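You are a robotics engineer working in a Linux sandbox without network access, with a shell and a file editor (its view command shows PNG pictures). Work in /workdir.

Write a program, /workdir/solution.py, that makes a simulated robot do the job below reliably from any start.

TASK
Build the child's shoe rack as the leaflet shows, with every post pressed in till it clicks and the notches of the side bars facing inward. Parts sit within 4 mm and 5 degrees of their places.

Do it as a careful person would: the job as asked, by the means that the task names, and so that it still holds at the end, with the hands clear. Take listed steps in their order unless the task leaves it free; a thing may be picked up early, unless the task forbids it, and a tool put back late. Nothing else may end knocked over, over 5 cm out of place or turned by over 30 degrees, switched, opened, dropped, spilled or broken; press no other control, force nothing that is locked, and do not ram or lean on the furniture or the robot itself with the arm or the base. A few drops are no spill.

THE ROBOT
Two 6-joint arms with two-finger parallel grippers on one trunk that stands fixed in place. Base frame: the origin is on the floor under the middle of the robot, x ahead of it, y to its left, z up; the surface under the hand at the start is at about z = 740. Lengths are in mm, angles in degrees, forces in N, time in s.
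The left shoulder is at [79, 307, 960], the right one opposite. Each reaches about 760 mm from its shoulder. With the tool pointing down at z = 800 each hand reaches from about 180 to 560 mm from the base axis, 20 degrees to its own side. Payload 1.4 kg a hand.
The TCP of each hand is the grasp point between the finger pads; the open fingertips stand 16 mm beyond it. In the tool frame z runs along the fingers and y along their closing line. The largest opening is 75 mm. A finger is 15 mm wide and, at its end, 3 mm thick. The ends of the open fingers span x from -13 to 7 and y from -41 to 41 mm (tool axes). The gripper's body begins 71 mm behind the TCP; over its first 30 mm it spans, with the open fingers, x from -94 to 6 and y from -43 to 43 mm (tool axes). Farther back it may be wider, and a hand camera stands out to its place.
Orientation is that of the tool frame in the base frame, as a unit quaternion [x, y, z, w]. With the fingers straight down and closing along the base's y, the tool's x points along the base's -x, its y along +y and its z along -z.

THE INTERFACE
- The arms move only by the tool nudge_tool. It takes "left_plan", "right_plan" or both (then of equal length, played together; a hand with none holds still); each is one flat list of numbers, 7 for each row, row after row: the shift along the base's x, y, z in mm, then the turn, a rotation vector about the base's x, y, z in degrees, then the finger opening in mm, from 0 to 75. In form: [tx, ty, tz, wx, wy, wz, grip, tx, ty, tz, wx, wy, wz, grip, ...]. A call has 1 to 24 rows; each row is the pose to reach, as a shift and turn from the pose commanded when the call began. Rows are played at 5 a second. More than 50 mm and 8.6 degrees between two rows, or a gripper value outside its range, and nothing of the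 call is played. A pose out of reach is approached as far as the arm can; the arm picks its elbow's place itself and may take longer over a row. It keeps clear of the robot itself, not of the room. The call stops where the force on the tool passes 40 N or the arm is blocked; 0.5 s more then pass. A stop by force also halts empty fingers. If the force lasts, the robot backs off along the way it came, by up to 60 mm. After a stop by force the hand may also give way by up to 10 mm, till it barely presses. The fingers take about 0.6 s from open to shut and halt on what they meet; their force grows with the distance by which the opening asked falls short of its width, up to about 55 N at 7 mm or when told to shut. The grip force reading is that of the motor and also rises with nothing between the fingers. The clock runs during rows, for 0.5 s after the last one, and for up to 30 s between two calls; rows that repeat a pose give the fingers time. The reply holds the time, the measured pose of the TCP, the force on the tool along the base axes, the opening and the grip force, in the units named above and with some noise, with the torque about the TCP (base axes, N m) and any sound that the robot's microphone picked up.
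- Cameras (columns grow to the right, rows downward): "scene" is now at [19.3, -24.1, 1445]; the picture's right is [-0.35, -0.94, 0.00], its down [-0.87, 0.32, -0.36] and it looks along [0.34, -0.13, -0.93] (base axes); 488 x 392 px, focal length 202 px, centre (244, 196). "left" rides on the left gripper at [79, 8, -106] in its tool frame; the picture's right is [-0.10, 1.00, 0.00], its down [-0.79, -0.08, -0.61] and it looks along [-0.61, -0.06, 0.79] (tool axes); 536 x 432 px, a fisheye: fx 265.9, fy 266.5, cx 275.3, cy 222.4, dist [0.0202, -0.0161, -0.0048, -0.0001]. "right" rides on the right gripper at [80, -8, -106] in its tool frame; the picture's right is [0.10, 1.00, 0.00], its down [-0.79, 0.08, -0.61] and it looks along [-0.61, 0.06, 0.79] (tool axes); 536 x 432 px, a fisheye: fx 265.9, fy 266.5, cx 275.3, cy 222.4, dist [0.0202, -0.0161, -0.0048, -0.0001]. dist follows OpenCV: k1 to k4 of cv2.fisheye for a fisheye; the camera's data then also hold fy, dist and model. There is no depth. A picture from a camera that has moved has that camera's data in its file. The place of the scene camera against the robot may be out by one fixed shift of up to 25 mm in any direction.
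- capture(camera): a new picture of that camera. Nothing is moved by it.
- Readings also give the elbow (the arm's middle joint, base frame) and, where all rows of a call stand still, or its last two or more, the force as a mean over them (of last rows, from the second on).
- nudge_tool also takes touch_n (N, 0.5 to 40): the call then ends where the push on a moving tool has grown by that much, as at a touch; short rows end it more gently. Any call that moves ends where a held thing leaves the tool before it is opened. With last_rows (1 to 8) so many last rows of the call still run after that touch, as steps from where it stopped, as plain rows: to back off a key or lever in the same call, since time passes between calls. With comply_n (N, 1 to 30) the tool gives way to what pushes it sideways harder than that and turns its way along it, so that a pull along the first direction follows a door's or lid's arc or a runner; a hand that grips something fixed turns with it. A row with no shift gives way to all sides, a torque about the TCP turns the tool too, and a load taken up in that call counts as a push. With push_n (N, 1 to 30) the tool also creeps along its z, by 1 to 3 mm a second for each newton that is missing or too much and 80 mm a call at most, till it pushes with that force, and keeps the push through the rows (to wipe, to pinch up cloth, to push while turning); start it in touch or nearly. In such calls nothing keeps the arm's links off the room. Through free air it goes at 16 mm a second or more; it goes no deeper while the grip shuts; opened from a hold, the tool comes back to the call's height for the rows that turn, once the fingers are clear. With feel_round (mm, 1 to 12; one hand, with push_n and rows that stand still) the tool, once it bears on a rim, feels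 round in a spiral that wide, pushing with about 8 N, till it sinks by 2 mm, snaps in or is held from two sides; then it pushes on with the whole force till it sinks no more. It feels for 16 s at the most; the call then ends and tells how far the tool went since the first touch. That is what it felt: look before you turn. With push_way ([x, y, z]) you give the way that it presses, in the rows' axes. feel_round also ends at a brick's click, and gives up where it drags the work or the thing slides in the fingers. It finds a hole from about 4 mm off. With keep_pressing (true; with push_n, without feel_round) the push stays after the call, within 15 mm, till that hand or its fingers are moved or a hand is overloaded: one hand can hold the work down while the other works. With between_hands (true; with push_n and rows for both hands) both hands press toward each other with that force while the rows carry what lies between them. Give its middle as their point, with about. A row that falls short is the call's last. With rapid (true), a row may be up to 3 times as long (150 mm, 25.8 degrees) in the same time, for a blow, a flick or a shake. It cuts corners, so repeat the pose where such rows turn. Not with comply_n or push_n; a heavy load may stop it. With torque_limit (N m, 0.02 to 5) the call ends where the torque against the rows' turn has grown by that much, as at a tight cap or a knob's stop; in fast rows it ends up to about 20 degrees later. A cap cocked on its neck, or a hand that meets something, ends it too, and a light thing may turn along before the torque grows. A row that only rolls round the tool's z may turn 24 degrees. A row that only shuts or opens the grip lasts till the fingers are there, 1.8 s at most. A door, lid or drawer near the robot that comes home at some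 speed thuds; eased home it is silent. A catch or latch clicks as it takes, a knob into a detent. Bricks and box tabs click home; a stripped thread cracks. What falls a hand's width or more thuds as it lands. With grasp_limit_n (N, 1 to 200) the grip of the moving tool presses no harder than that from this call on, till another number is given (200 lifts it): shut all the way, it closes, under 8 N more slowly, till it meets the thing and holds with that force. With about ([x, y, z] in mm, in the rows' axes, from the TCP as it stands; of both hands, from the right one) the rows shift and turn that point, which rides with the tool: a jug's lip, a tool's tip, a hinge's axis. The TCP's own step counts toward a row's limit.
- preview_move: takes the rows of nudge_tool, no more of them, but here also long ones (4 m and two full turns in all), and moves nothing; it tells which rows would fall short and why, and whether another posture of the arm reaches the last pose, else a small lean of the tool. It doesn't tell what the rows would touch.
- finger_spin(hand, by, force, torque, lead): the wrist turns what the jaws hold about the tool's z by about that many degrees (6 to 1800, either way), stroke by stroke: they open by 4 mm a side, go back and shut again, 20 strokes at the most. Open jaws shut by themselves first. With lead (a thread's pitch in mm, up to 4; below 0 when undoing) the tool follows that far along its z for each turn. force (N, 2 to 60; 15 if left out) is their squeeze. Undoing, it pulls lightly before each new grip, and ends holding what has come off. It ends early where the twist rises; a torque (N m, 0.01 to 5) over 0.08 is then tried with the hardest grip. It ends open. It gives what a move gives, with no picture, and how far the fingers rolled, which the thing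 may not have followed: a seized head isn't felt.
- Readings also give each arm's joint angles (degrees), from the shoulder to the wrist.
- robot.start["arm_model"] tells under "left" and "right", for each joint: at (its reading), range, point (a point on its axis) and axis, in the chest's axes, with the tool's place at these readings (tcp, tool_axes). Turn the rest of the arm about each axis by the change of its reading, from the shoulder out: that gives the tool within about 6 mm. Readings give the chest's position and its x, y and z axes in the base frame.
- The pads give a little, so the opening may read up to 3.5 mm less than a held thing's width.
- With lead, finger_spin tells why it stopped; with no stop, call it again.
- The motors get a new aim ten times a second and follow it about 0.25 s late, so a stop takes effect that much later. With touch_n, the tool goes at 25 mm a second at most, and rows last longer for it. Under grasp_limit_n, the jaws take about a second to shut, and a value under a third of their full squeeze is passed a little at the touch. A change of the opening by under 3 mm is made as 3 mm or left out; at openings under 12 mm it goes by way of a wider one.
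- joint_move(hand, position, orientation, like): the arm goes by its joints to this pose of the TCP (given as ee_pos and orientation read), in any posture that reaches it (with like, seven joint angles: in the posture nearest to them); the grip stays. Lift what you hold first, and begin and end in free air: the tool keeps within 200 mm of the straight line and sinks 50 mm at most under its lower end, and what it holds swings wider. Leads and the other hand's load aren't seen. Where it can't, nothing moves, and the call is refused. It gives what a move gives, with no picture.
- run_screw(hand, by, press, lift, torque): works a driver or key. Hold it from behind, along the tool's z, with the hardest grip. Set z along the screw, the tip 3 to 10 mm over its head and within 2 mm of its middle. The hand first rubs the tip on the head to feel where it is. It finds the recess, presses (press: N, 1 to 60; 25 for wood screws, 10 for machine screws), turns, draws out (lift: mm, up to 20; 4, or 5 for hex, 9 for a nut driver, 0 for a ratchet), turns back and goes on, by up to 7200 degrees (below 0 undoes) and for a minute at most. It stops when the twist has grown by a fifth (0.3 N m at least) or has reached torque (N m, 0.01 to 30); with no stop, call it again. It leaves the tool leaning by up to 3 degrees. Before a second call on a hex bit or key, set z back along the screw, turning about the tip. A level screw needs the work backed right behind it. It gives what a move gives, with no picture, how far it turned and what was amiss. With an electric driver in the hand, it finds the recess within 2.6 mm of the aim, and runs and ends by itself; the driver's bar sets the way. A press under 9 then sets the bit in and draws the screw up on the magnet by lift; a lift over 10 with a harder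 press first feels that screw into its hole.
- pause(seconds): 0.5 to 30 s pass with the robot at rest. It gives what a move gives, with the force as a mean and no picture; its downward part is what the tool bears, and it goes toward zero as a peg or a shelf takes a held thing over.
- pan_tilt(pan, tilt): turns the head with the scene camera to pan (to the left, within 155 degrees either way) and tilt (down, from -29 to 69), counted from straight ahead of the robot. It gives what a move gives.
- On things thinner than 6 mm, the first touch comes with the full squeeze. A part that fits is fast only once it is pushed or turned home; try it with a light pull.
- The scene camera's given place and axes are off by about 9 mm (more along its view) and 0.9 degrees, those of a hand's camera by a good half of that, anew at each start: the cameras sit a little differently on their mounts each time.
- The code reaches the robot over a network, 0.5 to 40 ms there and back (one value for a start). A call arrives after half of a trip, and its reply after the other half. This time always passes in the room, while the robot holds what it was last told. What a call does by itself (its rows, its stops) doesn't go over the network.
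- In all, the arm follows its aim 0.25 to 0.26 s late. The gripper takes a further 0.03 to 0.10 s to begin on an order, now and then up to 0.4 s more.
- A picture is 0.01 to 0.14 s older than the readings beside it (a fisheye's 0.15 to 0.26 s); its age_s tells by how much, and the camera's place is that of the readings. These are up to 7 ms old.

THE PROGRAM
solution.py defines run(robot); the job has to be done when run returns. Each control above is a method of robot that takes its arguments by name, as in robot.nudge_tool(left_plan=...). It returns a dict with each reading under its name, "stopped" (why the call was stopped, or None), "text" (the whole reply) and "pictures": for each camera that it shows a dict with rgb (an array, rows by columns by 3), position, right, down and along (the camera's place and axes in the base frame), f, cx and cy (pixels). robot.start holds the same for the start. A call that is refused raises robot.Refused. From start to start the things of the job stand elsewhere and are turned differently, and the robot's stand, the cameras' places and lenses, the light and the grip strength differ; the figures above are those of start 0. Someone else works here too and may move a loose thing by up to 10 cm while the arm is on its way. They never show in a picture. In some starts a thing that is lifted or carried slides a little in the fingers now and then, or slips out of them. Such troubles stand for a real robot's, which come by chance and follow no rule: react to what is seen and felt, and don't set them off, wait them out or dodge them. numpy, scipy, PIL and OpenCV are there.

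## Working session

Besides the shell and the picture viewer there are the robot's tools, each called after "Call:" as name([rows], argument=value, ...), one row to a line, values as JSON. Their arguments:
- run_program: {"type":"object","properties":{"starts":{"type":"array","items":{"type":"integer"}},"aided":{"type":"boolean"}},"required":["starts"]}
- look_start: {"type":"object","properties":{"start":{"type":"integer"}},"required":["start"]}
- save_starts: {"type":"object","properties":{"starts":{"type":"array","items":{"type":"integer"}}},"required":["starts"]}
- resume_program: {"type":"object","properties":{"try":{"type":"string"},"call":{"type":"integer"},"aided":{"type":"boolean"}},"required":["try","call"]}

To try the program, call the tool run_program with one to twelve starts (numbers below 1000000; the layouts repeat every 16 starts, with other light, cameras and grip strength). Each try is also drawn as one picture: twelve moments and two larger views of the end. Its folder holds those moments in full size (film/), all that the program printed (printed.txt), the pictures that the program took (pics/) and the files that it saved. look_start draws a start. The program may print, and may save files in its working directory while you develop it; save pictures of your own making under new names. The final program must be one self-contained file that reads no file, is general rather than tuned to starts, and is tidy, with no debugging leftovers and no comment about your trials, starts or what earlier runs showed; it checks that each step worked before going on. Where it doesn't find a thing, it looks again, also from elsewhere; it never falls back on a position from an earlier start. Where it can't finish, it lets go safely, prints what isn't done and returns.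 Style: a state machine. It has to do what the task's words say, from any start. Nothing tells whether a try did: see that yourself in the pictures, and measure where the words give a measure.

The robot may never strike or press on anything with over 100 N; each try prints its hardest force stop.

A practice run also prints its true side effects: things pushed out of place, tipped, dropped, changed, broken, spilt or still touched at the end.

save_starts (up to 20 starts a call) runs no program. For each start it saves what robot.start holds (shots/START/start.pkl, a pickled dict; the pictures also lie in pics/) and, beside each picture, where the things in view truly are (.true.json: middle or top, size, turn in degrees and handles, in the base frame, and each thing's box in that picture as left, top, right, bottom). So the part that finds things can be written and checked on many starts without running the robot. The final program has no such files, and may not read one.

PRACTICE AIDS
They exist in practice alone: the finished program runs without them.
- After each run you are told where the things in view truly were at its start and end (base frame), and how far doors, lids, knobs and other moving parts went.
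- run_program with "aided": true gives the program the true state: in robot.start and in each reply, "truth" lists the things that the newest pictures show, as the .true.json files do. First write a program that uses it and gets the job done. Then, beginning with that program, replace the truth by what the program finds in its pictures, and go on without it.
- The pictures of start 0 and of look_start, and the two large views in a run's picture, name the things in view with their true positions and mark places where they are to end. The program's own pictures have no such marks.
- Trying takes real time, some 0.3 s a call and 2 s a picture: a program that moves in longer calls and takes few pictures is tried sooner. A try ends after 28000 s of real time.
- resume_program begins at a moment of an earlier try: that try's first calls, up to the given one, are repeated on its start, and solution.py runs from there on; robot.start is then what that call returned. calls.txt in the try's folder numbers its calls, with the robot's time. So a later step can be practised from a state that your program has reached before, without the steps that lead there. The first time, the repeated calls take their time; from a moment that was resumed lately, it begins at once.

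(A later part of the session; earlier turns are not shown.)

View /workdir/v/a.png

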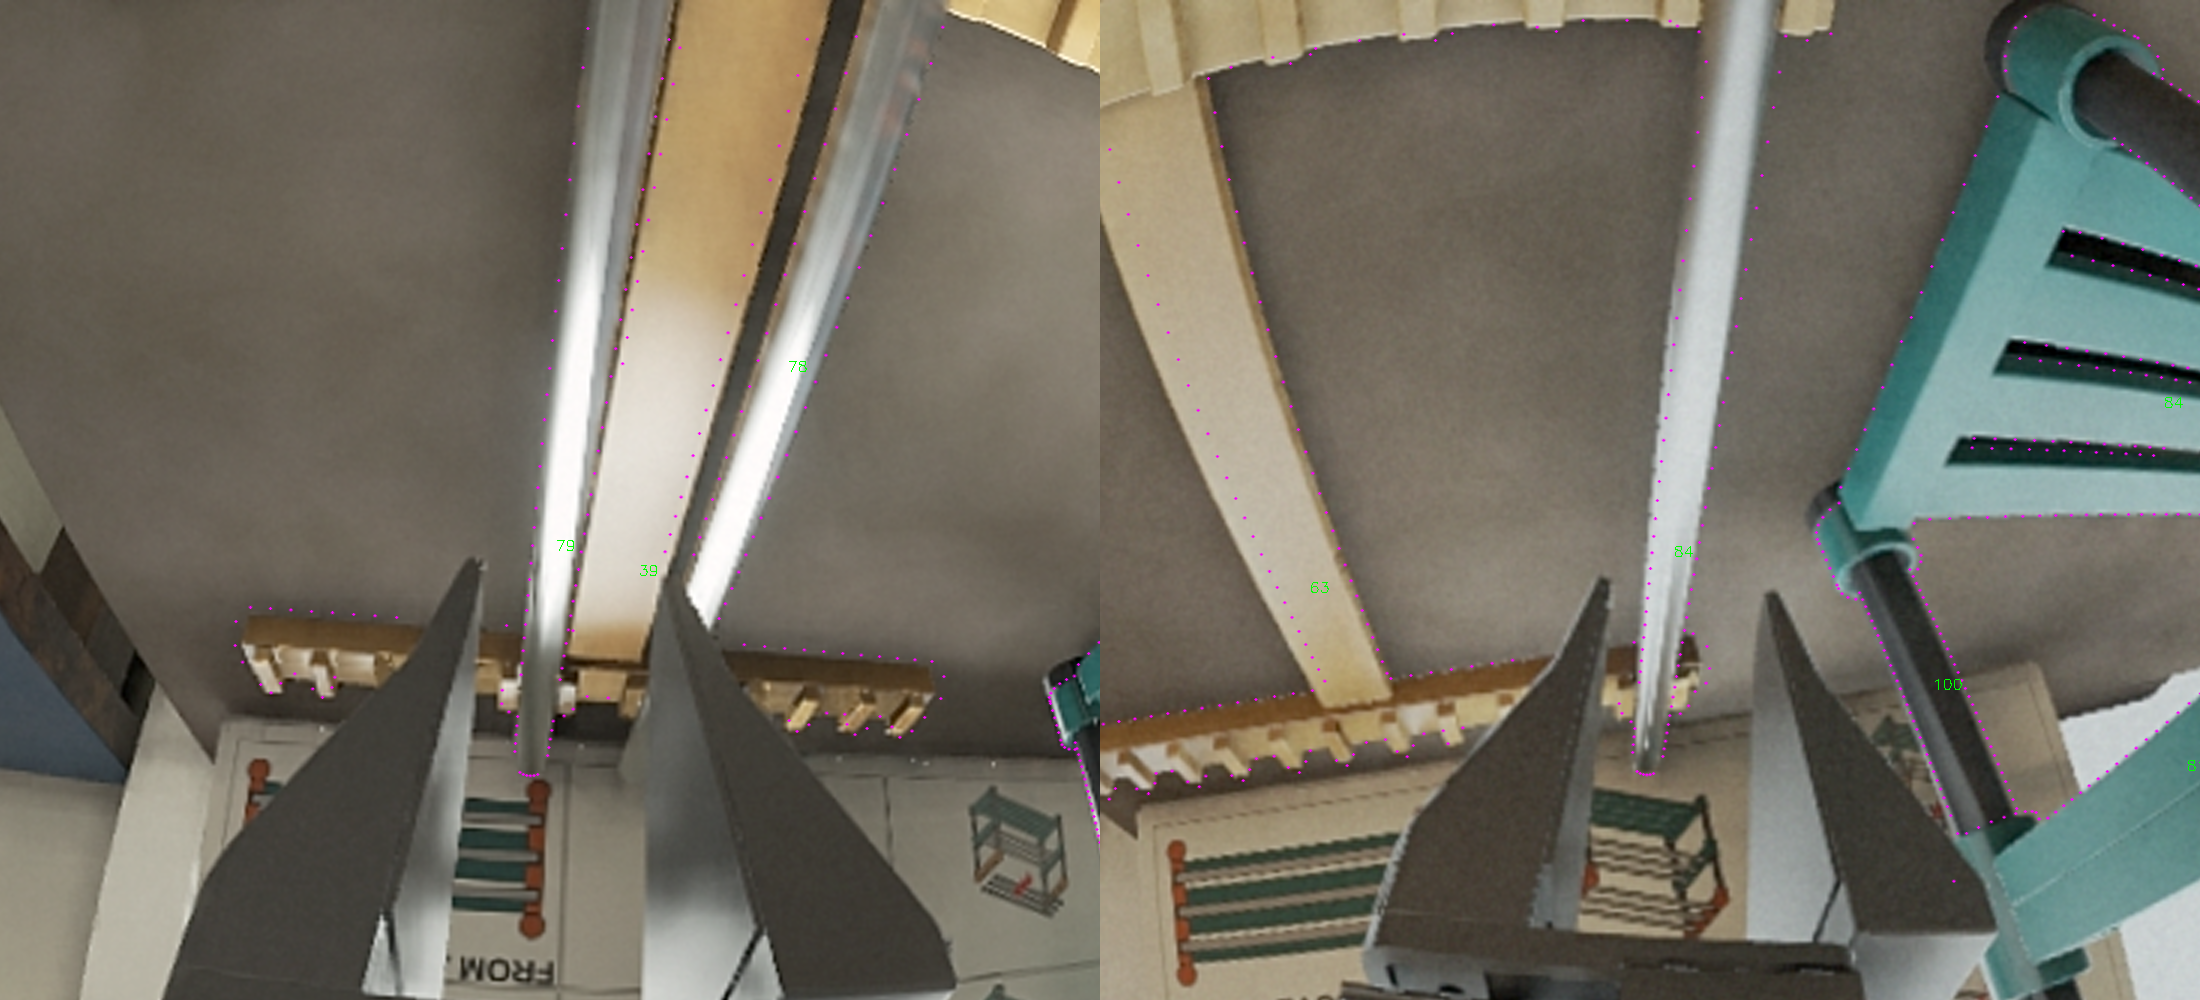

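```bash
cd /workdir; cat > dev/t80.py <<'EOF'
from common import *
from t62 import replay
import copy
names='xin xout half h ridgein ridgeout rh board bh'.split()
p=np.array([102,118,118,12,6.5,11.5,20,12.5,4.])
def shape(p):
    xi,xo,hl,h,ri,ro,rh,bw,bh=p
    xs=[(-xo,-xi),(xi,xo)]
    boxes=[(a,b,-hl,hl,0,h) for a,b in xs]+[(-xi,xi,-bw,bw,0,bh)]
    boxes+=[(a,b,*sorted((g+s*ri,g+s*ro)),h,rh) for a,b in xs for g in GROOVES for s in(-1,1)]
    return Shape(boxes,step=4)
def dpoints(P,p):
    D=np.zeros((len(P),3,len(p))); eq=lambda a,b:np.abs(a-b)<1e-6
    x,y,z=P.T; g=GROOVES[np.abs(y[:,None]-GROOVES).argmin(1)]
    D[:,0,0]=eq(np.abs(x),p[0])*np.sign(x); D[:,0,1]=eq(np.abs(x),p[1])*np.sign(x); D[:,1,2]=eq(np.abs(y),p[2])*np.sign(y)
    D[:,2,3]=eq(z,p[3]); D[:,1,4]=eq(np.abs(y-g),p[4])*np.sign(y-g)*(z>=p[3]); D[:,1,5]=eq(np.abs(y-g),p[5])*np.sign(y-g)*(z>=p[3]); D[:,2,6]=eq(z,p[6])
    D[:,1,7]=eq(np.abs(y),p[7])*np.sign(y)*(z<=p[8]); D[:,2,8]=eq(z,p[8]); return D
data=[]
for run in ('22.1','22.8','22.4','22.9','22.10','22.14'):
    f=folder(run); t=open(f+'/trace.txt').read()
    ns=[int(n) for n,c in re.findall(r'look #(\d+) right.* ra2:\d+/(\d+)',t) if int(c)>90]
    for n in ns[:2]+ns[-5:]:
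        job,v,F=replay(run,n); b=job.belief; H=b.things[2]; data.append([job.sight,v,inv(b.camera(v.name))@H.pose,job.sight.surroundings(v.name,[H])])
print(len(data))
for it in range(6):
    K=copy.copy(HOLDER); K.shape=shape(p); A=np.zeros((len(p),)*2); g=np.zeros(len(p)); sh=[]
    for d in data:
        s,v,X,sur=d; fit=s.fit(v,K,X,spread(2,.5),sur); X=d[2]=fit.pose; sh.append(fit.share)
        P,o=s.outline(v,K,X,sur); uv,nm,mv=v.linearise(X,P,o); off,found=v.edges(uv,nm,'wood',np.full(len(uv),4.))
        J=(nm[:,None]@mv)[:,0]; Jp=(J[:,None,:3]@dpoints(P,p))[:,0]; w=found/(1+(off/1.5)**2)**2
        Hh=J.T@(w[:,None]*J)+np.linalg.inv(spread(5,1.5)); B=J.T@(w[:,None]*Jp)
        A+=Jp.T@(w[:,None]*Jp)-B.T@np.linalg.solve(Hh,B); g+=Jp.T@(w*off)-B.T@np.linalg.solve(Hh,J.T@(w*off))
    print(dict(zip(names,p.round(2).tolist())),'share %.3f'%np.mean(sh)); p=p+np.linalg.solve(A+np.eye(len(p)),g)
print(np.sqrt(np.diag(np.linalg.inv(A))))
EOF
python dev/t80.py
```

```text
42
{'xin': 102.0, 'xout': 118.0, 'half': 118.0, 'h': 12.0, 'ridgein': 6.5, 'ridgeout': 11.5, 'rh': 20.0, 'board': 12.5, 'bh': 4.0} share 0.726
{'xin': 100.78, 'xout': 119.16, 'half': 117.64, 'h': 12.62, 'ridgein': 6.66, 'ridgeout': 12.25, 'rh': 18.55, 'board': 12.08, 'bh': 6.5} share 0.832
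{'xin': 100.14, 'xout': 119.73, 'half': 117.54, 'h': 11.95, 'ridgein': 6.84, 'ridgeout': 12.4, 'rh': 17.8, 'board': 11.9, 'bh': 7.11} share 0.850
{'xin': 99.98, 'xout': 119.86, 'half': 117.55, 'h': 11.72, 'ridgein': 6.87, 'ridgeout': 12.42, 'rh': 17.55, 'board': 11.82, 'bh': 7.12} share 0.849
{'xin': 99.94, 'xout': 119.88, 'half': 117.56, 'h': 11.65, 'ridgein': 6.89, 'ridgeout': 12.42, 'rh': 17.49, 'board': 11.8, 'bh': 7.11} share 0.848
{'xin': 99.94, 'xout': 119.88, 'half': 117.56, 'h': 11.63, 'ridgein': 6.9, 'ridgeout': 12.41, 'rh': 17.48, 'board': 11.8, 'bh': 7.09} share 0.848
[0.11 0.12 0.12 0.12 0.1  0.07 0.13 0.07 0.23]
```

```bash
cd /workdir; cat > dev/x.py <<'EOF'
from ed import sub
sub('src/b_shapes.py', ('    boxes = [(x - 10, x + 10, -120, 120, 0, 12)', '    return Shape(boxes, step=7)'),
'''    boxes = [(x - 10, x + 10, -118, 118, 0, 12) for x in (-110, 110)] + [(-100, 100, -12, 12, 0, 7.4)]
    boxes += [(x - 10, x + 10, y - 2.9, y + 2.9, 12, 17.8) for x in (-110, 110) for y in np.r_[GROOVES - 9.6, GROOVES + 9.6]]
''',
'footprint=[(-110, 0, 10, 120), (110, 0, 10, 120), (0, 0, 100, 10)]','footprint=[(-110, 0, 10, 118), (110, 0, 10, 118), (0, 0, 100, 12)]',
'Shape([(-120, -100, -120, 120, 0, 20), (100, 120, -120, 120, 0, 20), (-100, 100, -10, 10, 0, 4)])','Shape([(-120, -100, -118, 118, 0, 18), (100, 120, -118, 118, 0, 18), (-100, 100, -12, 12, 0, 7.4)])')
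EOF
cat dev/ed.py; (cd dev && python x.py); grep -n -A6 "def holder_shape" src/b_shapes.py; grep -n -B32 -A6 "TROUBLE the post has missed" runs/022_start8/trace.txt | cut -c1-215
```

```text
def sub(path,*pairs):
    path='/workdir/'+path; s=open(path).read()
    for a,b in zip(pairs[::2],pairs[1::2]):
        if isinstance(a,tuple):
            i=s.index(a[0]); j=s.index(a[1],i); s=s[:i]+b+s[j:]
        else:
            assert s.count(a)==1,(s.count(a),a); s=s.replace(a,b)
    open(path,'w').write(s)
169:def holder_shape():
170-    boxes = [(x - 10, x + 10, -118, 118, 0, 12) for x in (-110, 110)] + [(-100, 100, -12, 12, 0, 7.4)]
171-    boxes += [(x - 10, x + 10, y - 2.9, y + 2.9, 12, 17.8) for x in (-110, 110) for y in np.r_[GROOVES - 9.6, GROOVES + 9.6]]
172-    return Shape(boxes, step=7)
173-
174-
175-def bar_rests(height):
131-       hovered [  0.4   0.6 -22.8]
132-      #128 t=209 left 5 rows [ 469.4 -163.   870.2] F [ 2.8 -1.3  8.5] w 14.6 
133-       height 18.8
134-       height 18.8
135-      #129 t=210 left 4 rows [ 468.4 -161.7  885.8] F [-0.1 -0.3 -3.7] w 14.6 
136-      #130 t=213 left 9 rows [ 468.2 -164.5  879.1] F [ 0.  -0.4  1.6] w 14.6 
137-       hovered [ -0.5   0.1 -27.7]
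138-      #131 t=214 left 5 rows [ 471.3 -168.7  864.7] F [ 1.3 -1.1  1.5] w 14.6 
139-       height 13.5
140-       height 13.5
141-      #132 t=216 left 4 rows [ 474.5 -171.7  894.3] F [ 5.6 -4.7 -1.1] w 14.6 
142-      #133 t=218 left 9 rows [ 464.1 -160.7  876. ] F [ 0.7 -0.4  2.2] w 14.6 
143-      #134 t=220 left 10 rows [ 465.1 -159.8  878. ] F [-0.1 -0.6  2.4] w 14.6 
144-       hovered [  0.6  -0.6 -26.9]
145-      #135 t=222 left 5 rows [ 467.6 -163.4  870. ] F [ 3.1 -0.5  8. ] w 14.6 
146-       height 18.7
147-       height 18.7
148-      #136 t=223 left 4 rows [ 468.4 -161.7  882.6] F [-0.3 -1.  -2.6] w 14.6 
149-      #137 t=226 left 10 rows [ 472.2 -161.5  875.7] F [-2.2  1.   2.3] w 14.6 
150-      #138 t=228 left 10 rows [ 470.4 -162.7  875.5] F [-1.1  0.5  1.8] w 14.6 
151-      #139 t=231 left 10 rows [ 470.4 -163.6  873.5] F [0.2 0.3 1. ] w 14.6 
152-       hovered [  0.9   0.2 -22.1]
153-      #140 t=233 left 5 rows [ 473.7 -167.4  863.3] F [-2.   1.2  0.5] w 14.6 
154-       height 11.8
155-      #141 t=234 left 3 rows [ 474.  -167.7  855.1] F [-2.4  1.7  2. ] w 14.6 
156-       height 3.7
157-#141 secure: lower far right post 
158-     press 16
159-      #142 t=236 left 6 rows [ 472.9 -168.7  844.6] F [-0.9  0.3  3.5] w 14.6 stops so far: 1 | stopped in row 6 (left hand): the arm was blocked; the commanded pose is now the measured one
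160-      #143 t=237 left 4 rows [ 474.4 -168.   846.5] F [ 0.8  0.2 -0.6] w 14.6 stops so far: 1
161-    look #144 right 0.5s known 21 ra2:60/89 sh0:92/116 ra18:78/80 ra19:100/76 ra17:91/65 ra16:98/55 ra15:91/62 ra20:98/59 po4:94/57 | shelf [-3.9  8.6  0.2]; post [-6.4  6.2  3.3]
162-       misfit [-8.8 20.7  5.1] unsure 2.41
163:  TROUBLE the post has missed its socket
164-#145 recover: lower far right post 
165-      #146 t=241 left 5 rows [ 471.6 -162.9  881.6] F [-1.6  0.4 -3.6] w 14.6 stops so far: 1
166-      #147 t=242 left 2 rows [ 473.3 -164.6  889.1] F [ 0.1  0.1 -2.9] w 14.6 stops so far: 1
167-#147 choose: lower far right post 
168-#147 review: lower far right post 
169-      #149 t=246 right 18 rows [ 319.6 -182.   959.6] F [4.8 0.8 0.2] w 75.0 stops so far: 1
```

```bash
cd /workdir; sed -n 112,131p runs/022_start8/trace.txt | cut -c1-215; sed -n 170,200p runs/022_start8/trace.txt | cut -c1-215; for d in runs/022*; do echo -n "$d pecks: "; awk '/ fit: .* post/{if(n>1)printf "%d ",n; n=0; p=1} /secure|TROUBLE/{if(p&&n>2)printf "%d ",n-1; n=0; p=0} p&&/hovered/{n++}' $d/trace.txt; echo; done
```

```text
    look #114 right 0.3s known 21 ra2:56/73 sh0:51/148 ra19:99/76 ra18:77/79 ra17:91/65 ra16:88/57 ra20:97/64 ra15:85/61 po4:88/58 | shelf [-6.1 -4.1  0.1]; post [-5.9  5.8  2.2]
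       misfit [ -1.  -14.6 -40.9] unsure 1.18
      #116 t=188 left 8 rows [ 470.  -158.   876.3] F [-2.7  1.9  1. ] w 14.6 
      #117 t=190 left 10 rows [ 469.  -161.3  877. ] F [-0.3  0.5  1.2] w 14.6 
       hovered [ -1.    0.6 -26.7]
    look #118 left 0.3s known 21 ra2:8/61 ra20:28/90 ra19:71/91 ra18:84/89 ra17:86/48 po4:81/64 ra15:93/43 sh0:90/61 | shelf [-6.2 -4.2  0.1]; post [-6.9  5.1  0.8]
       misfit [ -2.3  -0.1 -25.5] unsure 1.96
    look #120 right 0.3s known 21 ra2:51/78 sh0:49/140 ra19:100/76 ra18:76/79 ra17:93/65 ra16:91/58 ra15:86/62 ra20:96/63 po4:85/60 | shelf [-6.2 -4.2  0.1]; post [-6.9  5.6  1.7]
       misfit [ -2.3  -0.6 -25.5] unsure 1.02
      #121 t=195 left 10 rows [ 469.2 -162.4  879.8] F [ 0.3 -1.3  1.9] w 14.6 
      #122 t=197 left 10 rows [ 465.7 -159.3  873.5] F [-2.5  1.4 -0.2] w 14.6 
      #123 t=200 left 10 rows [ 469.3 -163.   877.3] F [ 1.3 -0.7  1.7] w 14.6 
      #124 t=202 left 10 rows [ 469.5 -162.3  877.1] F [ 1.2 -0.9  3.1] w 14.6 
       hovered [ -2.2   0.6 -25.8]
      #125 t=204 left 5 rows [ 469.6 -166.   870.3] F [ 3.2 -1.1  6.6] w 14.6 
       height 18.9
       height 18.9
      #126 t=205 left 4 rows [ 473.5 -169.3  897. ] F [ 6.2 -6.2 -0.5] w 14.6 
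      #127 t=207 left 9 rows [ 467.8 -159.8  874. ] F [ 0.2 -1.   2.4] w 14.6 
       hovered [  0.4   0.6 -22.8]
    look #150 right 0.4s known 21 sh0:93/407 po1:90/68 mi12:100/143 ra20:80/83 mi11:99/108 to13:88/25 ra19:92/64 ra18:89/46 po4:86/65 to14:100/23 po3:102/40 po7:104/43 po5:75/47 po6:97/45 po10:110/45 ra2:50/38 | she
       misfit [ -6.6  15.6 -37.8] unsure 2.58
#151 choose: lower far right post 
#151 carry: lower far right post 
#151 fit: lower far right post ('left', 2.4, array([ 464.1, -153.3,  844.8]), array([ 0.1, -0.7, -0.7]))
      #152 t=250 left 8 rows [ 467.3 -152.2  894.4] F [ 7.6 -7.3  0.6] w 14.6 stops so far: 1
    look #153 left 0.4s known 21 ra2:42/91 ra20:32/91 ra19:58/91 ra18:90/88 ra17:73/86 po4:84/71 ra16:58/46 ra15:100/51 sh0:94/66 | shelf [-4.  -1.8  0.3]; post [-2.8  4.3  1.5]
       misfit [ -1.8  -5.  -41.9] unsure 4.74
      #156 t=254 right 10 rows [ 359.6 -182.8  898.5] F [ 2.6  0.3 -0.1] w 75.0 stops so far: 1
    look #157 right 0.5s known 21 ra2:42/60 sh0:87/239 mi12:99/140 po1:88/68 mi11:96/159 to13:100/26 to14:100/69 ra20:23/71 ra19:25/63 ra18:9/60 po4:97/71 ra17:56/45 po3:110/18 ra16:32/26 po7:109/43 po5:107/43 po6:1
       misfit [ -2.6  -0.5 -40.6] unsure 0.95
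      #159 t=258 left 9 rows [ 465.5 -154.   883.6] F [-0.1 -0.2  1.2] w 14.6 stops so far: 1
      #160 t=261 left 10 rows [ 463.2 -151.4  877.1] F [-2.9  1.2  0.8] w 14.6 stops so far: 1
      #161 t=263 left 10 rows [ 466.  -153.   879.9] F [ 0.3 -1.   2.1] w 14.6 stops so far: 1
      #162 t=266 left 10 rows [ 465.6 -152.3  878.7] F [ 0.1 -0.7  2.3] w 14.6 stops so far: 1
       hovered [  0.1   0.4 -25.6]
    look #163 left 0.3s known 20 ra2:16/69 ra20:30/91 ra19:79/91 ra18:90/89 ra17:96/47 po4:89/65 ra15:101/52 sh0:93/72 | shelf [-5.3 -0.1  0.5]; post [-3.7  0.9 -0.2]
       misfit [ -0.7  -0.5 -25. ] unsure 1.89
    look #165 right 0.4s known 21 ra2:33/75 sh0:86/243 mi12:100/140 po1:87/67 mi11:95/159 to13:100/31 to14:99/69 ra19:27/63 ra18:4/60 po4:95/66 ra17:55/46 po3:108/18 ra16:32/26 po7:110/43 po5:106/43 po6:113/42 po10:
       misfit [ -0.8   0.1 -25.1] unsure 0.80
       hovered [ -0.8   0.1 -25.1]
      #166 t=270 left 5 rows [ 465.5 -152.4  862.6] F [ 0.6 -0.9  2.5] w 14.6 stops so far: 1
       height 9.3
      #167 t=271 left 3 rows [ 465.8 -152.6  853.5] F [ 0.4 -1.1  2.5] w 14.6 stops so far: 1
       height 0.2
#167 secure: lower far right post 
     press 16
      #168 t=273 left 6 rows [ 464.1 -152.9  852.4] F [0.  1.3 2.6] w 14.6 heard: snap | stops so far: 2 | stopped in row 6 (left hand): the arm was blocked; the commanded pose is now the measured one
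      #169 t=274 left 4 rows [ 464.9 -152.6  853. ] F [-3.6  3.4 -1.1] w 14.6 stops so far: 2
      #170 t=275 left 2 rows [ 465.2 -152.4  853. ] F [-2.4  3.1 -0.2] w 35.8 stops so far: 2
      #171 t=277 left 6 rows [ 463.  -146.6  901.2] F [-0.2 -0.9 -2. ] w 35.8 stops so far: 2
runs/022_start1 pecks: 3 
runs/022_start10 pecks: 3 2 
runs/022_start14 pecks: 3 
runs/022_start4 pecks: 
runs/022_start6 pecks: 3 
runs/022_start7 pecks: 
runs/022_start8 pecks: 3 5 3 
runs/022_start9 pecks: 2 
```

```bash
cd /workdir; sed -n 84,112p runs/022_start8/trace.txt | cut -c1-235; python - <<'EOF'
import sys; sys.path[:0]=['/workdir']
import cv2,re
from mont import mont
t=open('runs/022_start8/trace.txt').read()
ns=[n for n in re.findall(r'look #(\d+)',t) if 100<int(n)<=114]
print(ns)
mont([cv2.imread(f'runs/022_start8/over/{int(n):03d}.jpg') for n in ns[-2:]],'v/a.png',2,1)
EOF
```

```text
      #90 t=146 left 9 rows [488.7 147.6 866.2] F [-2.3  1.1  1. ] w 14.8 
      #91 t=148 left 9 rows [487.7 145.9 867.5] F [-0.6  0.   2.1] w 14.8 
       hovered [  0.3  -1.1 -26. ]
      #92 t=150 left 5 rows [488.8 146.2 849.6] F [-0.5 -1.   2.7] w 14.8 
       height 8.2
      #93 t=151 left 3 rows [489.  146.  842.7] F [ 0.4 -0.5  4. ] w 14.8 
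       height 1.4
#93 secure: lower far left post 
     press 16
      #94 t=152 left 6 rows [485.4 146.8 838. ] F [ 0.   0.  18.8] w 14.8 heard: snap
      #95 t=154 left 4 rows [489.1 145.7 842.5] F [-2.3  1.7  1.8] w 14.8 
      #96 t=155 left 2 rows [489.3 146.  842.5] F [-0.6  0.6 -0.7] w 35.8 
      #97 t=157 left 6 rows [489.8 147.  896.9] F [-0.6 -0.5 -2.4] w 35.8 
#97 choose: lower far left post 
#97 pick: lower far right post ('left', 3.1, array([525.8, 310.4, 844.5]), array([ 0.5,  0.5, -0.7]))
      #99 t=160 left 15 rows [532.5 312.  896.5] F [-0.8 -0.9  1.8] w 35.8 
    look #100 left 0.2s known 21 po1:91/54 to14:99/67 po4:102/40 po7:96/82 po8:109/81 po5:101/81 po9:112/52 po6:93/80 po10:115/54 | shelf [-5.7  1.8  0. ]; post [-3.2  1.8 -0.4]
      #102 t=164 left 8 rows [530.4 312.5 841.9] F [-0.4 -0.5  2.4] w 35.8 
      #103 t=165 left 2 rows [531.4 312.3 841.1] F [-0.8 -1.1  2.7] w 14.8 
      #104 t=167 left 7 rows [532.4 312.4 898. ] F [ 0.   0.  -3.6] w 14.8 
#104 carry: lower far right post 
#104 fit: lower far right post ('left', 2.3, array([ 463.8, -151.6,  844.9]), array([ 0.1, -0.7, -0.7]))
      #106 t=172 right 22 rows [ 305.3 -473.9 1021.6] F [ 3.4 -2.4  2.1] w 75.0 
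      #108 t=178 left 24 rows [ 470.1 -149.9  912.2] F [ 6.8 -6.5  1.2] w 14.6 
      #109 t=179 left 4 rows [ 468.5 -150.3  893.3] F [ 6.8 -6.4  0. ] w 14.6 
    look #110 left 0.3s known 21 ra2:39/90 ra20:32/92 ra19:62/90 ra18:85/90 ra17:65/87 po4:82/69 ra16:60/47 ra15:97/52 sh0:89/76 | shelf [-6.6 -4.3  0.2]; post [-5.  -2.3  1.6]
       misfit [ -1.6  -2.5 -40.3] unsure 5.19
      #113 t=184 right 12 rows [ 418.4 -271.4  825.8] F [ 0.8 -0.9  2. ] w 75.0 
    look #114 right 0.3s known 21 ra2:56/73 sh0:51/148 ra19:99/76 ra18:77/79 ra17:91/65 ra16:88/57 ra20:97/64 ra15:85/61 po4:88/58 | shelf [-6.1 -4.1  0.1]; post [-5.9  5.8  2.2]
['110', '114']
```

View /workdir/v/a.png

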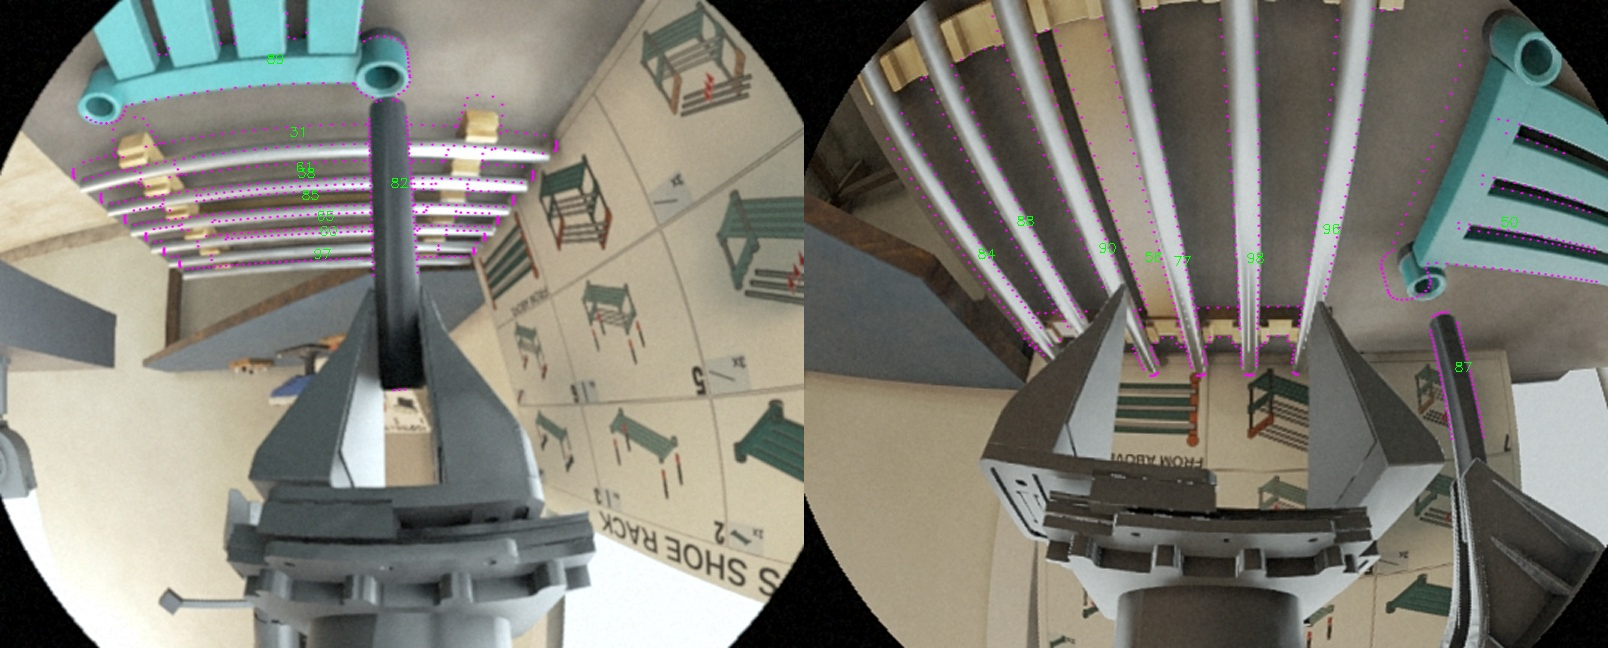

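```bash
cd /workdir; cat > dev/t81.py <<'EOF'
from common import *
for run in ('22.8','22.1','22.9','22.14','22.10','22.6','22.4'):
    f=folder(run); last=None; out=[]
    for a in sorted(glob.glob(f+'/snaps/truth*.pkl'),key=number):
        s=next((x for x in pickle.load(open(a,'rb')) if x['name']=='bottom shelf'),None)
        if s:
            k=(int(s['centre'][0]),int(s['centre'][1]),int(s['yaw']))
            if last and k!=last: out.append(f'{number(a)}:{k[0]-last[0]},{k[1]-last[1]},{k[2]-last[2]}')
            last=k
    print(run,' '.join(out))
EOF
python dev/t81.py; sed -n 1,84p runs/022_start8/trace.txt | grep "look\|fit:\|heard" | cut -c1-235 | tail -22
```

```text
22.8 100:1,0,0 144:-1,1,0 474:-1,0,-1
22.1 
22.9 
22.14 
22.10 
22.6 
22.4 
    look #8 left 1.8s known 4 sh0:99/422 mi11:100/150 mi12:100/146 to13:78/157 | shelf [ 5.2 -1.2  0. ]
    look #12 left 1.0s known 4 sh0:86/106 to13:100/140 mi12:94/154 mi11:97/113 | shelf [2.1 4.7 0. ]
    look #16 left 1.5s known 14 sh0:96/303 mi11:98/136 to13:97/94 to14:99/87 po1:74/82 po5:108/45 po4:116/46 po3:106/80 po9:108/49 po8:86/49 po6:91/63 po7:111/80 po10:86/14 | shelf [6.2 1.9 0. ]
    look #20 right 0.6s known 14 sh0:100/354 to14:100/82 | shelf [ 1.1 -0.9  0. ]
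    look #24 right 0.9s known 21 sh0:100/303 to14:100/12 ra2:70/123 ra15:30/99 ra16:59/99 ra17:26/99 ra18:51/99 ra19:79/90 ra20:82/79 | shelf [-0.3 -2.4 -0. ]
    look #28 right 0.5s known 21 ra2:62/136 sh0:98/351 mi11:98/131 ra15:65/99 to13:94/53 ra16:64/100 mi12:90/83 ra17:36/100 ra18:49/100 ra19:73/100 ra20:84/100 to14:74/72 | shelf [-0.6 -3.8  0.1]
    look #32 left 0.2s known 21 mi12:88/139 po1:85/52 to13:87/118 po5:114/52 mi11:97/31 | shelf [-2.4 -0.7  0.1]; middle bar [-0.1 -0.2  0.1]
    look #40 left 0.2s known 21 sh0:80/268 mi12:100/52 | shelf [-3.7  2.   0. ]; middle bar [-6.  -0.4  4.6]
    look #47 left 0.2s known 21 sh0:100/182 to14:97/135 | shelf [-3.9  2.4  0. ]; top bar [-4.3  2.7  0. ]
    look #57 left 0.3s known 21 to14:94/70 po1:65/54 to13:89/99 mi11:90/68 po3:118/33 po5:107/44 po4:114/28 po7:111/25 po8:76/20 | shelf [-3.9  2.6  0. ]; top bar [-3.   2.8  3.1]
    look #64 left 0.2s known 21 po1:94/79 po3:69/55 po4:103/61 po5:110/76 po7:60/54 po8:103/73 po6:96/81 po9:117/57 po10:113/29 sh0:100/38 | shelf [-4.   2.9  0. ]; post [-4.4  3.2 -0.3]
#68 fit: lower far left post ('left', 0.4, array([482.9, 150.8, 844.4]), array([ 0.4,  0.2, -0.9]))
    look #71 left 0.4s known 21 po1:94/77 mi11:100/64 to13:95/42 to14:97/59 po3:82/66 po7:113/80 po4:100/68 po8:113/80 po5:92/40 po9:112/80 po6:110/46 po10:105/28 sh0:98/60 | shelf [-4.2  2.6 -0. ]; post [-4.   2.1 -0.7]
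    look #75 right 0.4s known 21 sh0:95/165 po1:94/54 mi11:94/160 to13:90/39 to14:97/70 mi12:100/59 po3:80/70 po7:66/74 po8:58/38 po4:108/40 po6:71/43 | shelf [-4.7  1.7  0. ]; post [-4.4  0.9 -1. ]
    look #79 left 0.4s known 21 po1:99/76 mi11:100/64 to13:97/38 to14:98/57 po3:89/61 po7:115/80 po4:100/65 po8:114/80 po5:93/41 po9:113/80 po6:111/45 po10:103/21 sh0:94/67 | shelf [-4.7  1.7  0. ]; post [-4.1  1.2 -0.1]
    look #81 right 0.4s known 21 sh0:96/159 po1:96/45 mi11:98/160 to13:90/39 to14:97/73 mi12:100/59 po3:92/63 po7:66/74 po8:50/38 po4:108/40 po6:78/43 | shelf [-4.7  1.8  0. ]; post [-4.2  1.3 -0. ]
```

```bash
cd /workdir; cat dev/t66.py; cat dev/t75.py; cat dev/snap.py
```

```text
from common import *
# re-filters each insertion with the present code
np.set_printoptions(precision=1,floatmode='fixed',sign=' ')
NEW={s.name:s.pose for st in leaflet() for s in st}
def refilter(run,kinds,verbose=True):
    f=folder(run); S=true_shelves(f); ev=events(f); out=[]; last=None
    for i,a in enumerate(ev):
        if not a.endswith('_fit.pkl'): continue
        looks=list(itertools.takewhile(lambda x:'look' in os.path.basename(x),ev[i+1:])); res=ev[i+1+len(looks)] if i+1+len(looks)<len(ev) else ''
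        job=load_obj(a); b=job.belief; p=job.move.part
        if p.kind not in kinds or job.seat.name==last: continue
        last=job.seat.name
        for s in itertools.chain(*job.steps):
            s.pose=NEW[s.name]
            if s.part: b.put(s.part,b.shelf.pose@s.pose,SEATED,b.shelf)
        line=f'{run} {job.seat.name[:21]:21} {p.hand[0]}'; e=None
        for k,l in enumerate(looks):
            n=number(l); j=load_obj(l); h,pic=picture(f,n)
            if abs(j.misfit(j.move.part,j.belief.shelf.pose@j.seat.pose)[:,2].mean())<job.seat.depth: break
            for hand in HANDS:
                if norm(j.belief.q[hand]-b.q[hand])>1e-6: b.moved(hand,j.belief.q[hand],j.belief.lean[hand],j.belief.opening[hand])
            if k==0: job.unsettle(p); job.unsettle(b.shelf,.5)
            elif abs(job.misfit(p,b.shelf.pose@job.seat.pose)[:,2].mean())<job.seat.depth+18: job.unsettle(p,.3)
            class R:
                def capture(s,camera): return {'pictures':{h:pic}}
            job.robot=R(); job.arms[h].wait=lambda:None; job.sight.discover=lambda *a:None; job.look(h)
            c=[x for x in truth_of(f,n) if NAMES.get(x['name']) is p.kind]
            if not c: continue
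            T=b.where(p); t=min(c,key=lambda x:norm(np.array(x['centre'])-middle(p.kind,T)))
            d=apply(inv(b.shelf.pose),middle(p.kind,T))-apply(inv(S[n]),t['centre'])
            if norm(d)<30:
                e=d; line+=f" | {n}{h[0]} {e} u{job.unsure(p):.1f}"
                if p.kind is not POST: line+=' y%.1f'%((heading((inv(b.shelf.pose)@T)[:3,:3]@p.kind.axis)-(t['yaw']+90*(p.kind in BARS)*0-heading(S[n][:3,0]))+90)%180-90)
        if verbose: print(line,'OK' if 'secure' in res else 'FAIL',flush=True)
        if e is not None: out.append(np.r_[e,job.unsure(p)])
    return out
if __name__=='__main__':
    kinds={'p':(POST,),'b':BARS,'r':(RAIL,)}[sys.argv[1][0]]
    E=np.array([e for run in sys.argv[2:] for e in refilter(run,kinds,'q' not in sys.argv[1])])
    np.set_printoptions(precision=2); print('mean',E.mean(0),'std',E.std(0),'lateral rms %.2f max %.2f'%(np.sqrt(np.mean(E[:,:2]**2)*2),norm(E[:,:2]).max()))
from common import *
# re-filters the survey with the present code
np.set_printoptions(precision=1)
IM={}
def survey(run):
    f=folder(run); ev=events(f); first=next(i for i,a in enumerate(ev) if 'look' in os.path.basename(a))
    looks=list(itertools.takewhile(lambda x:'look' in os.path.basename(x),ev[first:])); job=load_obj(looks[0]); b=job.belief; views={h:[] for h in HANDS}
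    for a in job.arms.values(): a.wait=lambda:None
    for h in HANDS:
        g=f'{f}/pics/000_{h}'; p=json.load(open(g+'.json')); p['rgb']=cv2.imread(g+'.png')[:,:,::-1]
        if not os.environ.get('NF'): job.sight.find_fingers(h,[View(h,p)])
    f0=job.sight.follow; F={}
    def follow(v,t): F[t]=r=f0(v,t); return r
    job.sight.follow=follow; truth={}
    for l in looks:
        n=number(l); j=load_obj(l); h,pic=picture(f,n); F.clear()
        for hand in HANDS:
            if norm(j.belief.q[hand]-b.q[hand])>1e-6: b.moved(hand,j.belief.q[hand],j.belief.lean[hand],j.belief.opening[hand])
        class R:
            def capture(s,camera): return {'pictures':{h:pic}}
        job.robot=R(); views[h].append(job.look(h))
        IM[n]=overlay(job.sight,views[h][-1],fits=F,s=1.5)
        if len(views[h])==3: job.sight.find_fingers(h,views[h])
        print(run,n,h[0],len(b.known()),' '.join(f'{t.kind.name[:2]}{b.things.index(t)}:{r.share*100:.0f}' for t,r in F.items() if r and (t.kind.round or os.environ.get("ALL"))))
        if os.path.exists(f'{f}/snaps/truth{n:03d}.pkl'):
            for x in truth_of(f,n): truth[x['name'],tuple(x['centre'])]=x
    E=errors(b,truth.values())
    print('   ',' '.join(f'{n[5:7]}{d}' if d is not None else n+' none' for n,d,_ in E), 'misses',[t.misses for t in b.things])
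for r in sys.argv[1:]:
    try: survey(r)
    except Exception as e: print(r,repr(e))

if os.environ.get('IM'): mont([IM[int(n)] for n in os.environ['IM'].split(',')],'/workdir/v/a.png',2,1)
import pickle, os, time, io, traceback
def dump_obj(obj, path):
    names = {id(v): k for k, v in globals().items() if isinstance(v, Kind) or (isinstance(v, type) and v.__module__ == Kind.__module__)}
    class P(pickle.Pickler):
        def persistent_id(s, o):
            if id(o) in names: return names[id(o)]
            if isinstance(o, View): return '<view>'
            if type(o).__name__ in ('Proxy', 'Fake'): return '<robot>'
    with open(path, 'wb') as f: P(f).dump(obj)
def load_obj(path, robot=None):
    class U(pickle.Unpickler):
        def persistent_load(s, k): return None if k == '<view>' else robot if k == '<robot>' else globals()[k]
    return U(open(path, 'rb')).load()
```

```bash
cd /workdir; cp -r src /tmp/src_022; (time python dev/t66.py pq 22.8 22.9 22.10 22.14) 2>&1 | tail -5; grep -n "unsettle" src/*.py | wc -l
```

```text
mean [-0.03 -0.23 -0.22  1.13] std [ 0.74  0.44  0.79  1.04] lateral rms 0.89 max 1.48

real	0m46.282s
user	0m46.020s
sys	0m0.700s
14
```

```bash
cd /workdir; cat > dev/x.py <<'EOF'
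from ed import sub
import re
sub('src/h_job.py', ('    def unsettle(self, thing, size=1.0):', '    def misfit('), '',
('        for thing in belief.known():\n            if thing.misses == 1', '        self.sight.discover(view, (self.room.window'), '')
s=open('/workdir/src/h_job.py').read()
s=s.replace('self.unsettle(','self.belief.unsettle(')
open('/workdir/src/h_job.py','w').write(s)
sub('src/c_belief.py', '    def hand_to(self, thing, hand):', '''    def unsettle(self, thing, size=1.0):
        """Allows for a thing having slid: between the jaws if it is held, else on what it stands on."""
        if thing.hand:
            frame, doubt = self.tool(thing.hand), spread([3, 0.2, 3], [0.3, 3, 0.3])
            doubt += carried(spread([0, 0, 4], 0), np.eye(4), frame)
        else:
            frame, doubt = at(*thing.pose[:3, 3]), spread([2, 2, 0.02], [0.01, 0.01, 150 / thing.kind.length])
        self.loosen(thing, frame, doubt * size ** 2)

    def hand_to(self, thing, hand):''',
('    def jolt(self, hand):', '    def distrust('), '''    def jolt(self, hand, size=1.0):
        """The arm is bent by a touch, or springs back from one."""
        drift = np.arange(self.size)[self.joints[hand]][18:]
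        self.P[drift, drift] += (size * self.DRIFT) ** 2

''')
sub('src/d_sight.py', ('    def follow(self, view, thing):', '        if fit and fit.share > self.least_share'), '''    def fit_known(self, view, thing):
        """Fits a thing near where it is believed to be; if that goes poorly, allows for greater errors where it helps."""
        def attempt():
            X = inv(belief.camera(view.name)) @ belief.where(thing)
            doubt = belief.doubt(thing, belief.camera_moves(view.name))
            return self.fit(view, thing.kind, X, doubt, surroundings, thing.hand == view.name)
        belief, surroundings = self.belief, self.surroundings(view.name, [thing])
        fit, narrow = attempt(), belief.P.copy()
        poor = 0.35 if thing.kind.round else 0.75
        if not fit or fit.count < 25 or fit.share > poor or thing.kind.round and thing.base or view.name not in HANDS:
            return fit
        belief.jolt(view.name, 2.5 * (thing.hand != view.name))
        belief.unsettle(thing.base or thing, 2)
        wider = attempt()
        if wider and wider.share > max(fit.share + 0.15, 0.55):
            return wider
        belief.P = narrow
        return fit

    def follow(self, view, thing):
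        """Refines a known thing's pose, and counts whether it was seen or missed.

        A rail in the air or on the rack mirrors too much to be made out.
        """
        belief = self.belief
        if thing.kind is RAIL and (thing.hand or thing.base is belief.shelf):
            return None
        fit = self.fit_known(view, thing)
''',
('        """Follows the things, the largest', '    def follow_known('), '''        """Follows the things, the largest in the picture first and rods last, since the first steady the camera's pose."""
        back = inv(self.belief.camera(view.name))

        def prominence(thing):
            P = apply(back @ self.belief.where(thing), thing.kind.shape.points)
            size = np.sum(view.shows(P) * thing.kind.shape.step / norm(P))
            return not thing.kind.round, size * (0.3 if thing.kind in STORES else 1)
        return {thing: self.follow(view, thing) for thing in sorted(things, key=prominence, reverse=True)}

''')
EOF
(cd dev && python x.py); sed -i 's/job.unsettle(/b.unsettle(/g' dev/t66.py; (time python dev/t66.py pq 22.8 22.9 22.10 22.14) 2>&1 | tail -5; python dev/t66.py b 22.6 22.9 22.14 22.1 | cut -c1-250
```

```text
mean [-0.02 -0.14 -0.30  1.15] std [ 0.74  0.49  0.96  1.04] lateral rms 0.90 max 1.58

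real	0m56.290s
user	0m55.640s
sys	0m0.629s
22.6 left middle bar       l | 190l [-0.1  0.9  0.9] u1.5 y-89.8 | 194r [ 0.3  0.1  0.5] u0.7 y-89.2 | 197l [ 0.1  0.6  0.7] u1.0 y-88.4 | 199r [ 0.4  0.6  0.4] u0.7 y-88.3 OK
22.6 right middle bar      r | 218r [-0.5  0.6  1.2] u1.4 y89.5 | 222l [ 0.2  0.4  0.1] u0.8 y89.6 | 226r [-0.9 -0.1  0.4] u1.0 y89.5 | 228l [-0.7 -0.1 -0.5] u0.7 y89.7 OK
22.6 left top bar          l | 477l [-0.5  0.4 -0.3] u1.5 y-90.0 | 481r [-0.1 -0.7  0.4] u0.8 y-88.4 | 484l [ 0.5  0.0  0.6] u1.0 y-88.8 | 486r [ 0.5 -0.2  1.1] u0.7 y-88.6 FAIL
22.9 right middle bar      r | 177r [ 0.3  0.1 -1.5] u1.5 y-89.9 | 181l [-0.6  0.0  0.8] u0.8 y-89.9 | 185r [-0.6 -0.3 -0.2] u1.0 y89.8 | 187l [-0.5 -0.2  0.2] u0.7 y89.9 OK
22.9 left middle bar       l | 209l [-0.3  0.8  1.4] u1.5 y-89.6 | 213r [-0.4  1.0 -0.7] u0.7 y-89.6 | 218l [-0.6  0.6 -0.3] u1.0 y89.9 | 220r [-1.0  0.7  0.3] u0.7 y89.8 OK
22.9 left top bar          l | 533l [-0.8 -0.5 -0.7] u1.6 y-89.6 | 537r [-0.9  0.0  0.6] u0.8 y-89.7 | 542l [-0.9 -0.6  0.1] u1.1 y89.9 | 544r [-0.9 -0.5  0.4] u0.8 y89.7 OK
22.9 right top bar         r | 570r [-1.6  0.5  0.8] u1.7 y89.2 | 574l [-1.4  0.2  0.6] u1.0 y89.5 | 577r [-1.0  0.3 -0.6] u1.2 y89.0 | 579l [-1.0  0.1  0.2] u0.9 y89.1 FAIL
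22.14 right middle bar      l | 234l [-0.5 -0.5  0.5] u1.5 y-89.5 | 238r [-0.5  0.3  0.4] u0.8 y89.7 | 241l [-0.7 -0.1  1.1] u1.1 y89.8 | 243r [-0.6  0.4  0.8] u0.7 y89.7 OK
22.14 left middle bar       l | 281l [ 0.3  2.2  1.1] u1.5 y-89.6 | 285r [ 0.2 -0.2  0.2] u0.8 y-89.8 | 288l [-0.4  0.3 -0.0] u1.0 y89.8 | 290r [-0.5 -0.2 -0.7] u0.7 y89.7 OK
22.14 left top bar          l | 585l [-1.0  0.5 -0.8] u1.5 y89.6 | 589r [-0.6  1.5 -0.4] u0.8 y-89.4 | 593l [-0.4  1.3 -0.2] u1.0 y-89.4 | 595r [ 0.1  1.4 -0.3] u0.7 y-88.8 FAIL
22.1 left middle bar       l | 200l [-0.7  1.0 -2.2] u1.7 y-89.9 | 204r [ 1.5  0.2 -0.1] u0.8 y-88.6 | 209l [ 1.9  0.8 -3.5] u1.8 y-88.8 | 211r [ 1.6  0.7 -0.1] u0.8 y-88.5 OK
22.1 right middle bar      l | 234l [-0.8 -0.7 -0.2] u1.6 y-89.9 | 238r [-0.2  0.1  0.3] u0.9 y-89.7 | 242l [-0.4  0.2 -0.0] u1.1 y89.7 | 244r [-0.7  0.9 -0.2] u2.3 y89.4 OK
22.1 left top bar          l | 490l [-0.1  0.2 -1.0] u1.6 y89.8 | 494r [ 0.5 -1.4 -0.6] u0.8 y89.8 | 497l [-0.0 -0.9 -0.2] u1.0 y-89.5 | 499r [-0.1 -0.8 -0.3] u0.7 y-89.5 OK
22.1 right top bar         r | 520r [-1.0 -0.3  2.0] u1.6 y-89.8 | 524l [-0.2  0.1  0.5] u0.9 y-89.6 | 527r [-1.4  2.5  0.8] u4.3 y88.8 | 529l [-0.1 -0.4  0.4] u0.9 y89.4 OK
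mean [-0.25  0.17  0.13  0.86] std [ 0.68  0.60  0.49  0.41] lateral rms 0.95 max 1.71
```

```bash
cd /workdir; cat > dev/x.py <<'EOF'
from ed import sub
sub('src/d_sight.py', '''        A seventh unknown is how much wider the thing looks than it is. A hand sees its own load only roughly, end on.
''','''        Three more unknowns tell how much wider it looks than it is. A hand sees its own load only roughly, end on.
''',
'''        prior = np.zeros((7, 7))
        prior[:6, :6], prior[6, 6] = np.linalg.inv(doubt), 3
        H = None
''','''        prior, H = np.diag([0, 0, 0, 0, 0, 0, 3, SW, SW]), None
        prior[:6, :6] = np.linalg.inv(doubt)
''',
'''np.ones(len(uv))]
            unsure''','''np.ones(len(uv)), (uv - uv.mean(0)) / norm(uv.std(0))]
            unsure''',
'x, away = np.zeros(7), np.r_[local(start, X), 0]','x, away = np.zeros(9), np.r_[local(start, X), 0, 0, 0]',
'''        information = H[:6, :6] - np.outer(H[6, :6], H[6, :6]) / (H[6, 6] + prior[6, 6])
''','''        information = H[:6, :6] - H[:6, 6:] @ np.linalg.solve((H + prior)[6:, 6:], H[6:, :6])
''',
'''        if not fit or fit.count < 25 or fit.share > poor or thing.kind.round and thing.base or view.name not in HANDS:
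            return fit
        belief.jolt(view.name, 2.5 * (thing.hand != view.name))
''','''        if not fit or fit.count < 25 or fit.share > poor or thing.kind.round and thing.base or view.name in ("scene", thing.hand):
            return fit
        belief.jolt(view.name, 2.5)
''',
'''            return wider
''','''            DBG(view.name, thing, fit, wider)
            return wider
''','class Fit:','''import os
SW = float(os.environ.get('SW', 8))
def DBG(n, t, a, b):
    if os.environ.get('DBG'): print('   wider', n, t.kind.name, '%.2f/%d -> %.2f/%d' % (a.share, a.count, b.share, b.count), local(a.pose, b.pose)[:3].round(1))
class Fit:''')
EOF
(cd dev && python x.py); python - <<'EOF'
import re
s=open('/workdir/dev/t66.py').read()
s=s.replace("if p.kind is not POST: line+=' y%.1f'%((heading((inv(b.shelf.pose)@T)[:3,:3]@p.kind.axis)-(t['yaw']+90*(p.kind in BARS)*0-heading(S[n][:3,0]))+90)%180-90)",
"yaw=0 if p.kind is POST else (heading((inv(b.shelf.pose)@T)[:3,:3]@p.kind.axis)-(t['yaw']-heading(S[n][:3,0])))%180-90; line+=' y%.1f'%yaw")
s=s.replace("np.r_[e,job.unsure(p)]","np.r_[e,job.unsure(p),yaw]")
open('/workdir/dev/t66.py','w').write(s)
EOF
python dev/t66.py bq 22.6 >/dev/null; (SW=1000 python dev/t66.py bq 22.6 22.9 22.14 22.1 22.4 22.8 22.10 21.0 21.3 21.5 > /tmp/o1 &  sleep 3; DBG=1 SW=8 python dev/t66.py bq 22.6 22.9 22.14 22.1 22.4 22.8 22.10 21.0 21.3 21.5 > /tmp/o2; wait); cat /tmp/o1 /tmp/o2
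```

```text
mean [-0.35  0.07 -0.03  0.84  0.00] std [ 0.89  0.86  0.77  0.28  0.71] lateral rms 1.29 max 4.20
   wider right top bar 0.57/51 -> 0.72/40 [-2.5 -4.3 -0.7]
   wider left middle bar 0.47/34 -> 1.00/12 [ 0.3  0.2  0.1]
   wider right top bar 0.56/36 -> 0.72/25 [-1.9 -3.2 -0.0]
   wider left rail holder 0.16/61 -> 0.92/53 [ 9.2  1.3 -0.7]
   wider left rail holder 0.50/36 -> 0.76/34 [ 1.0  3.4 -3.2]
mean [-0.41 -0.06 -0.14  0.83 -0.09] std [ 0.74  0.90  0.87  0.11  0.71] lateral rms 1.24 max 3.60
```

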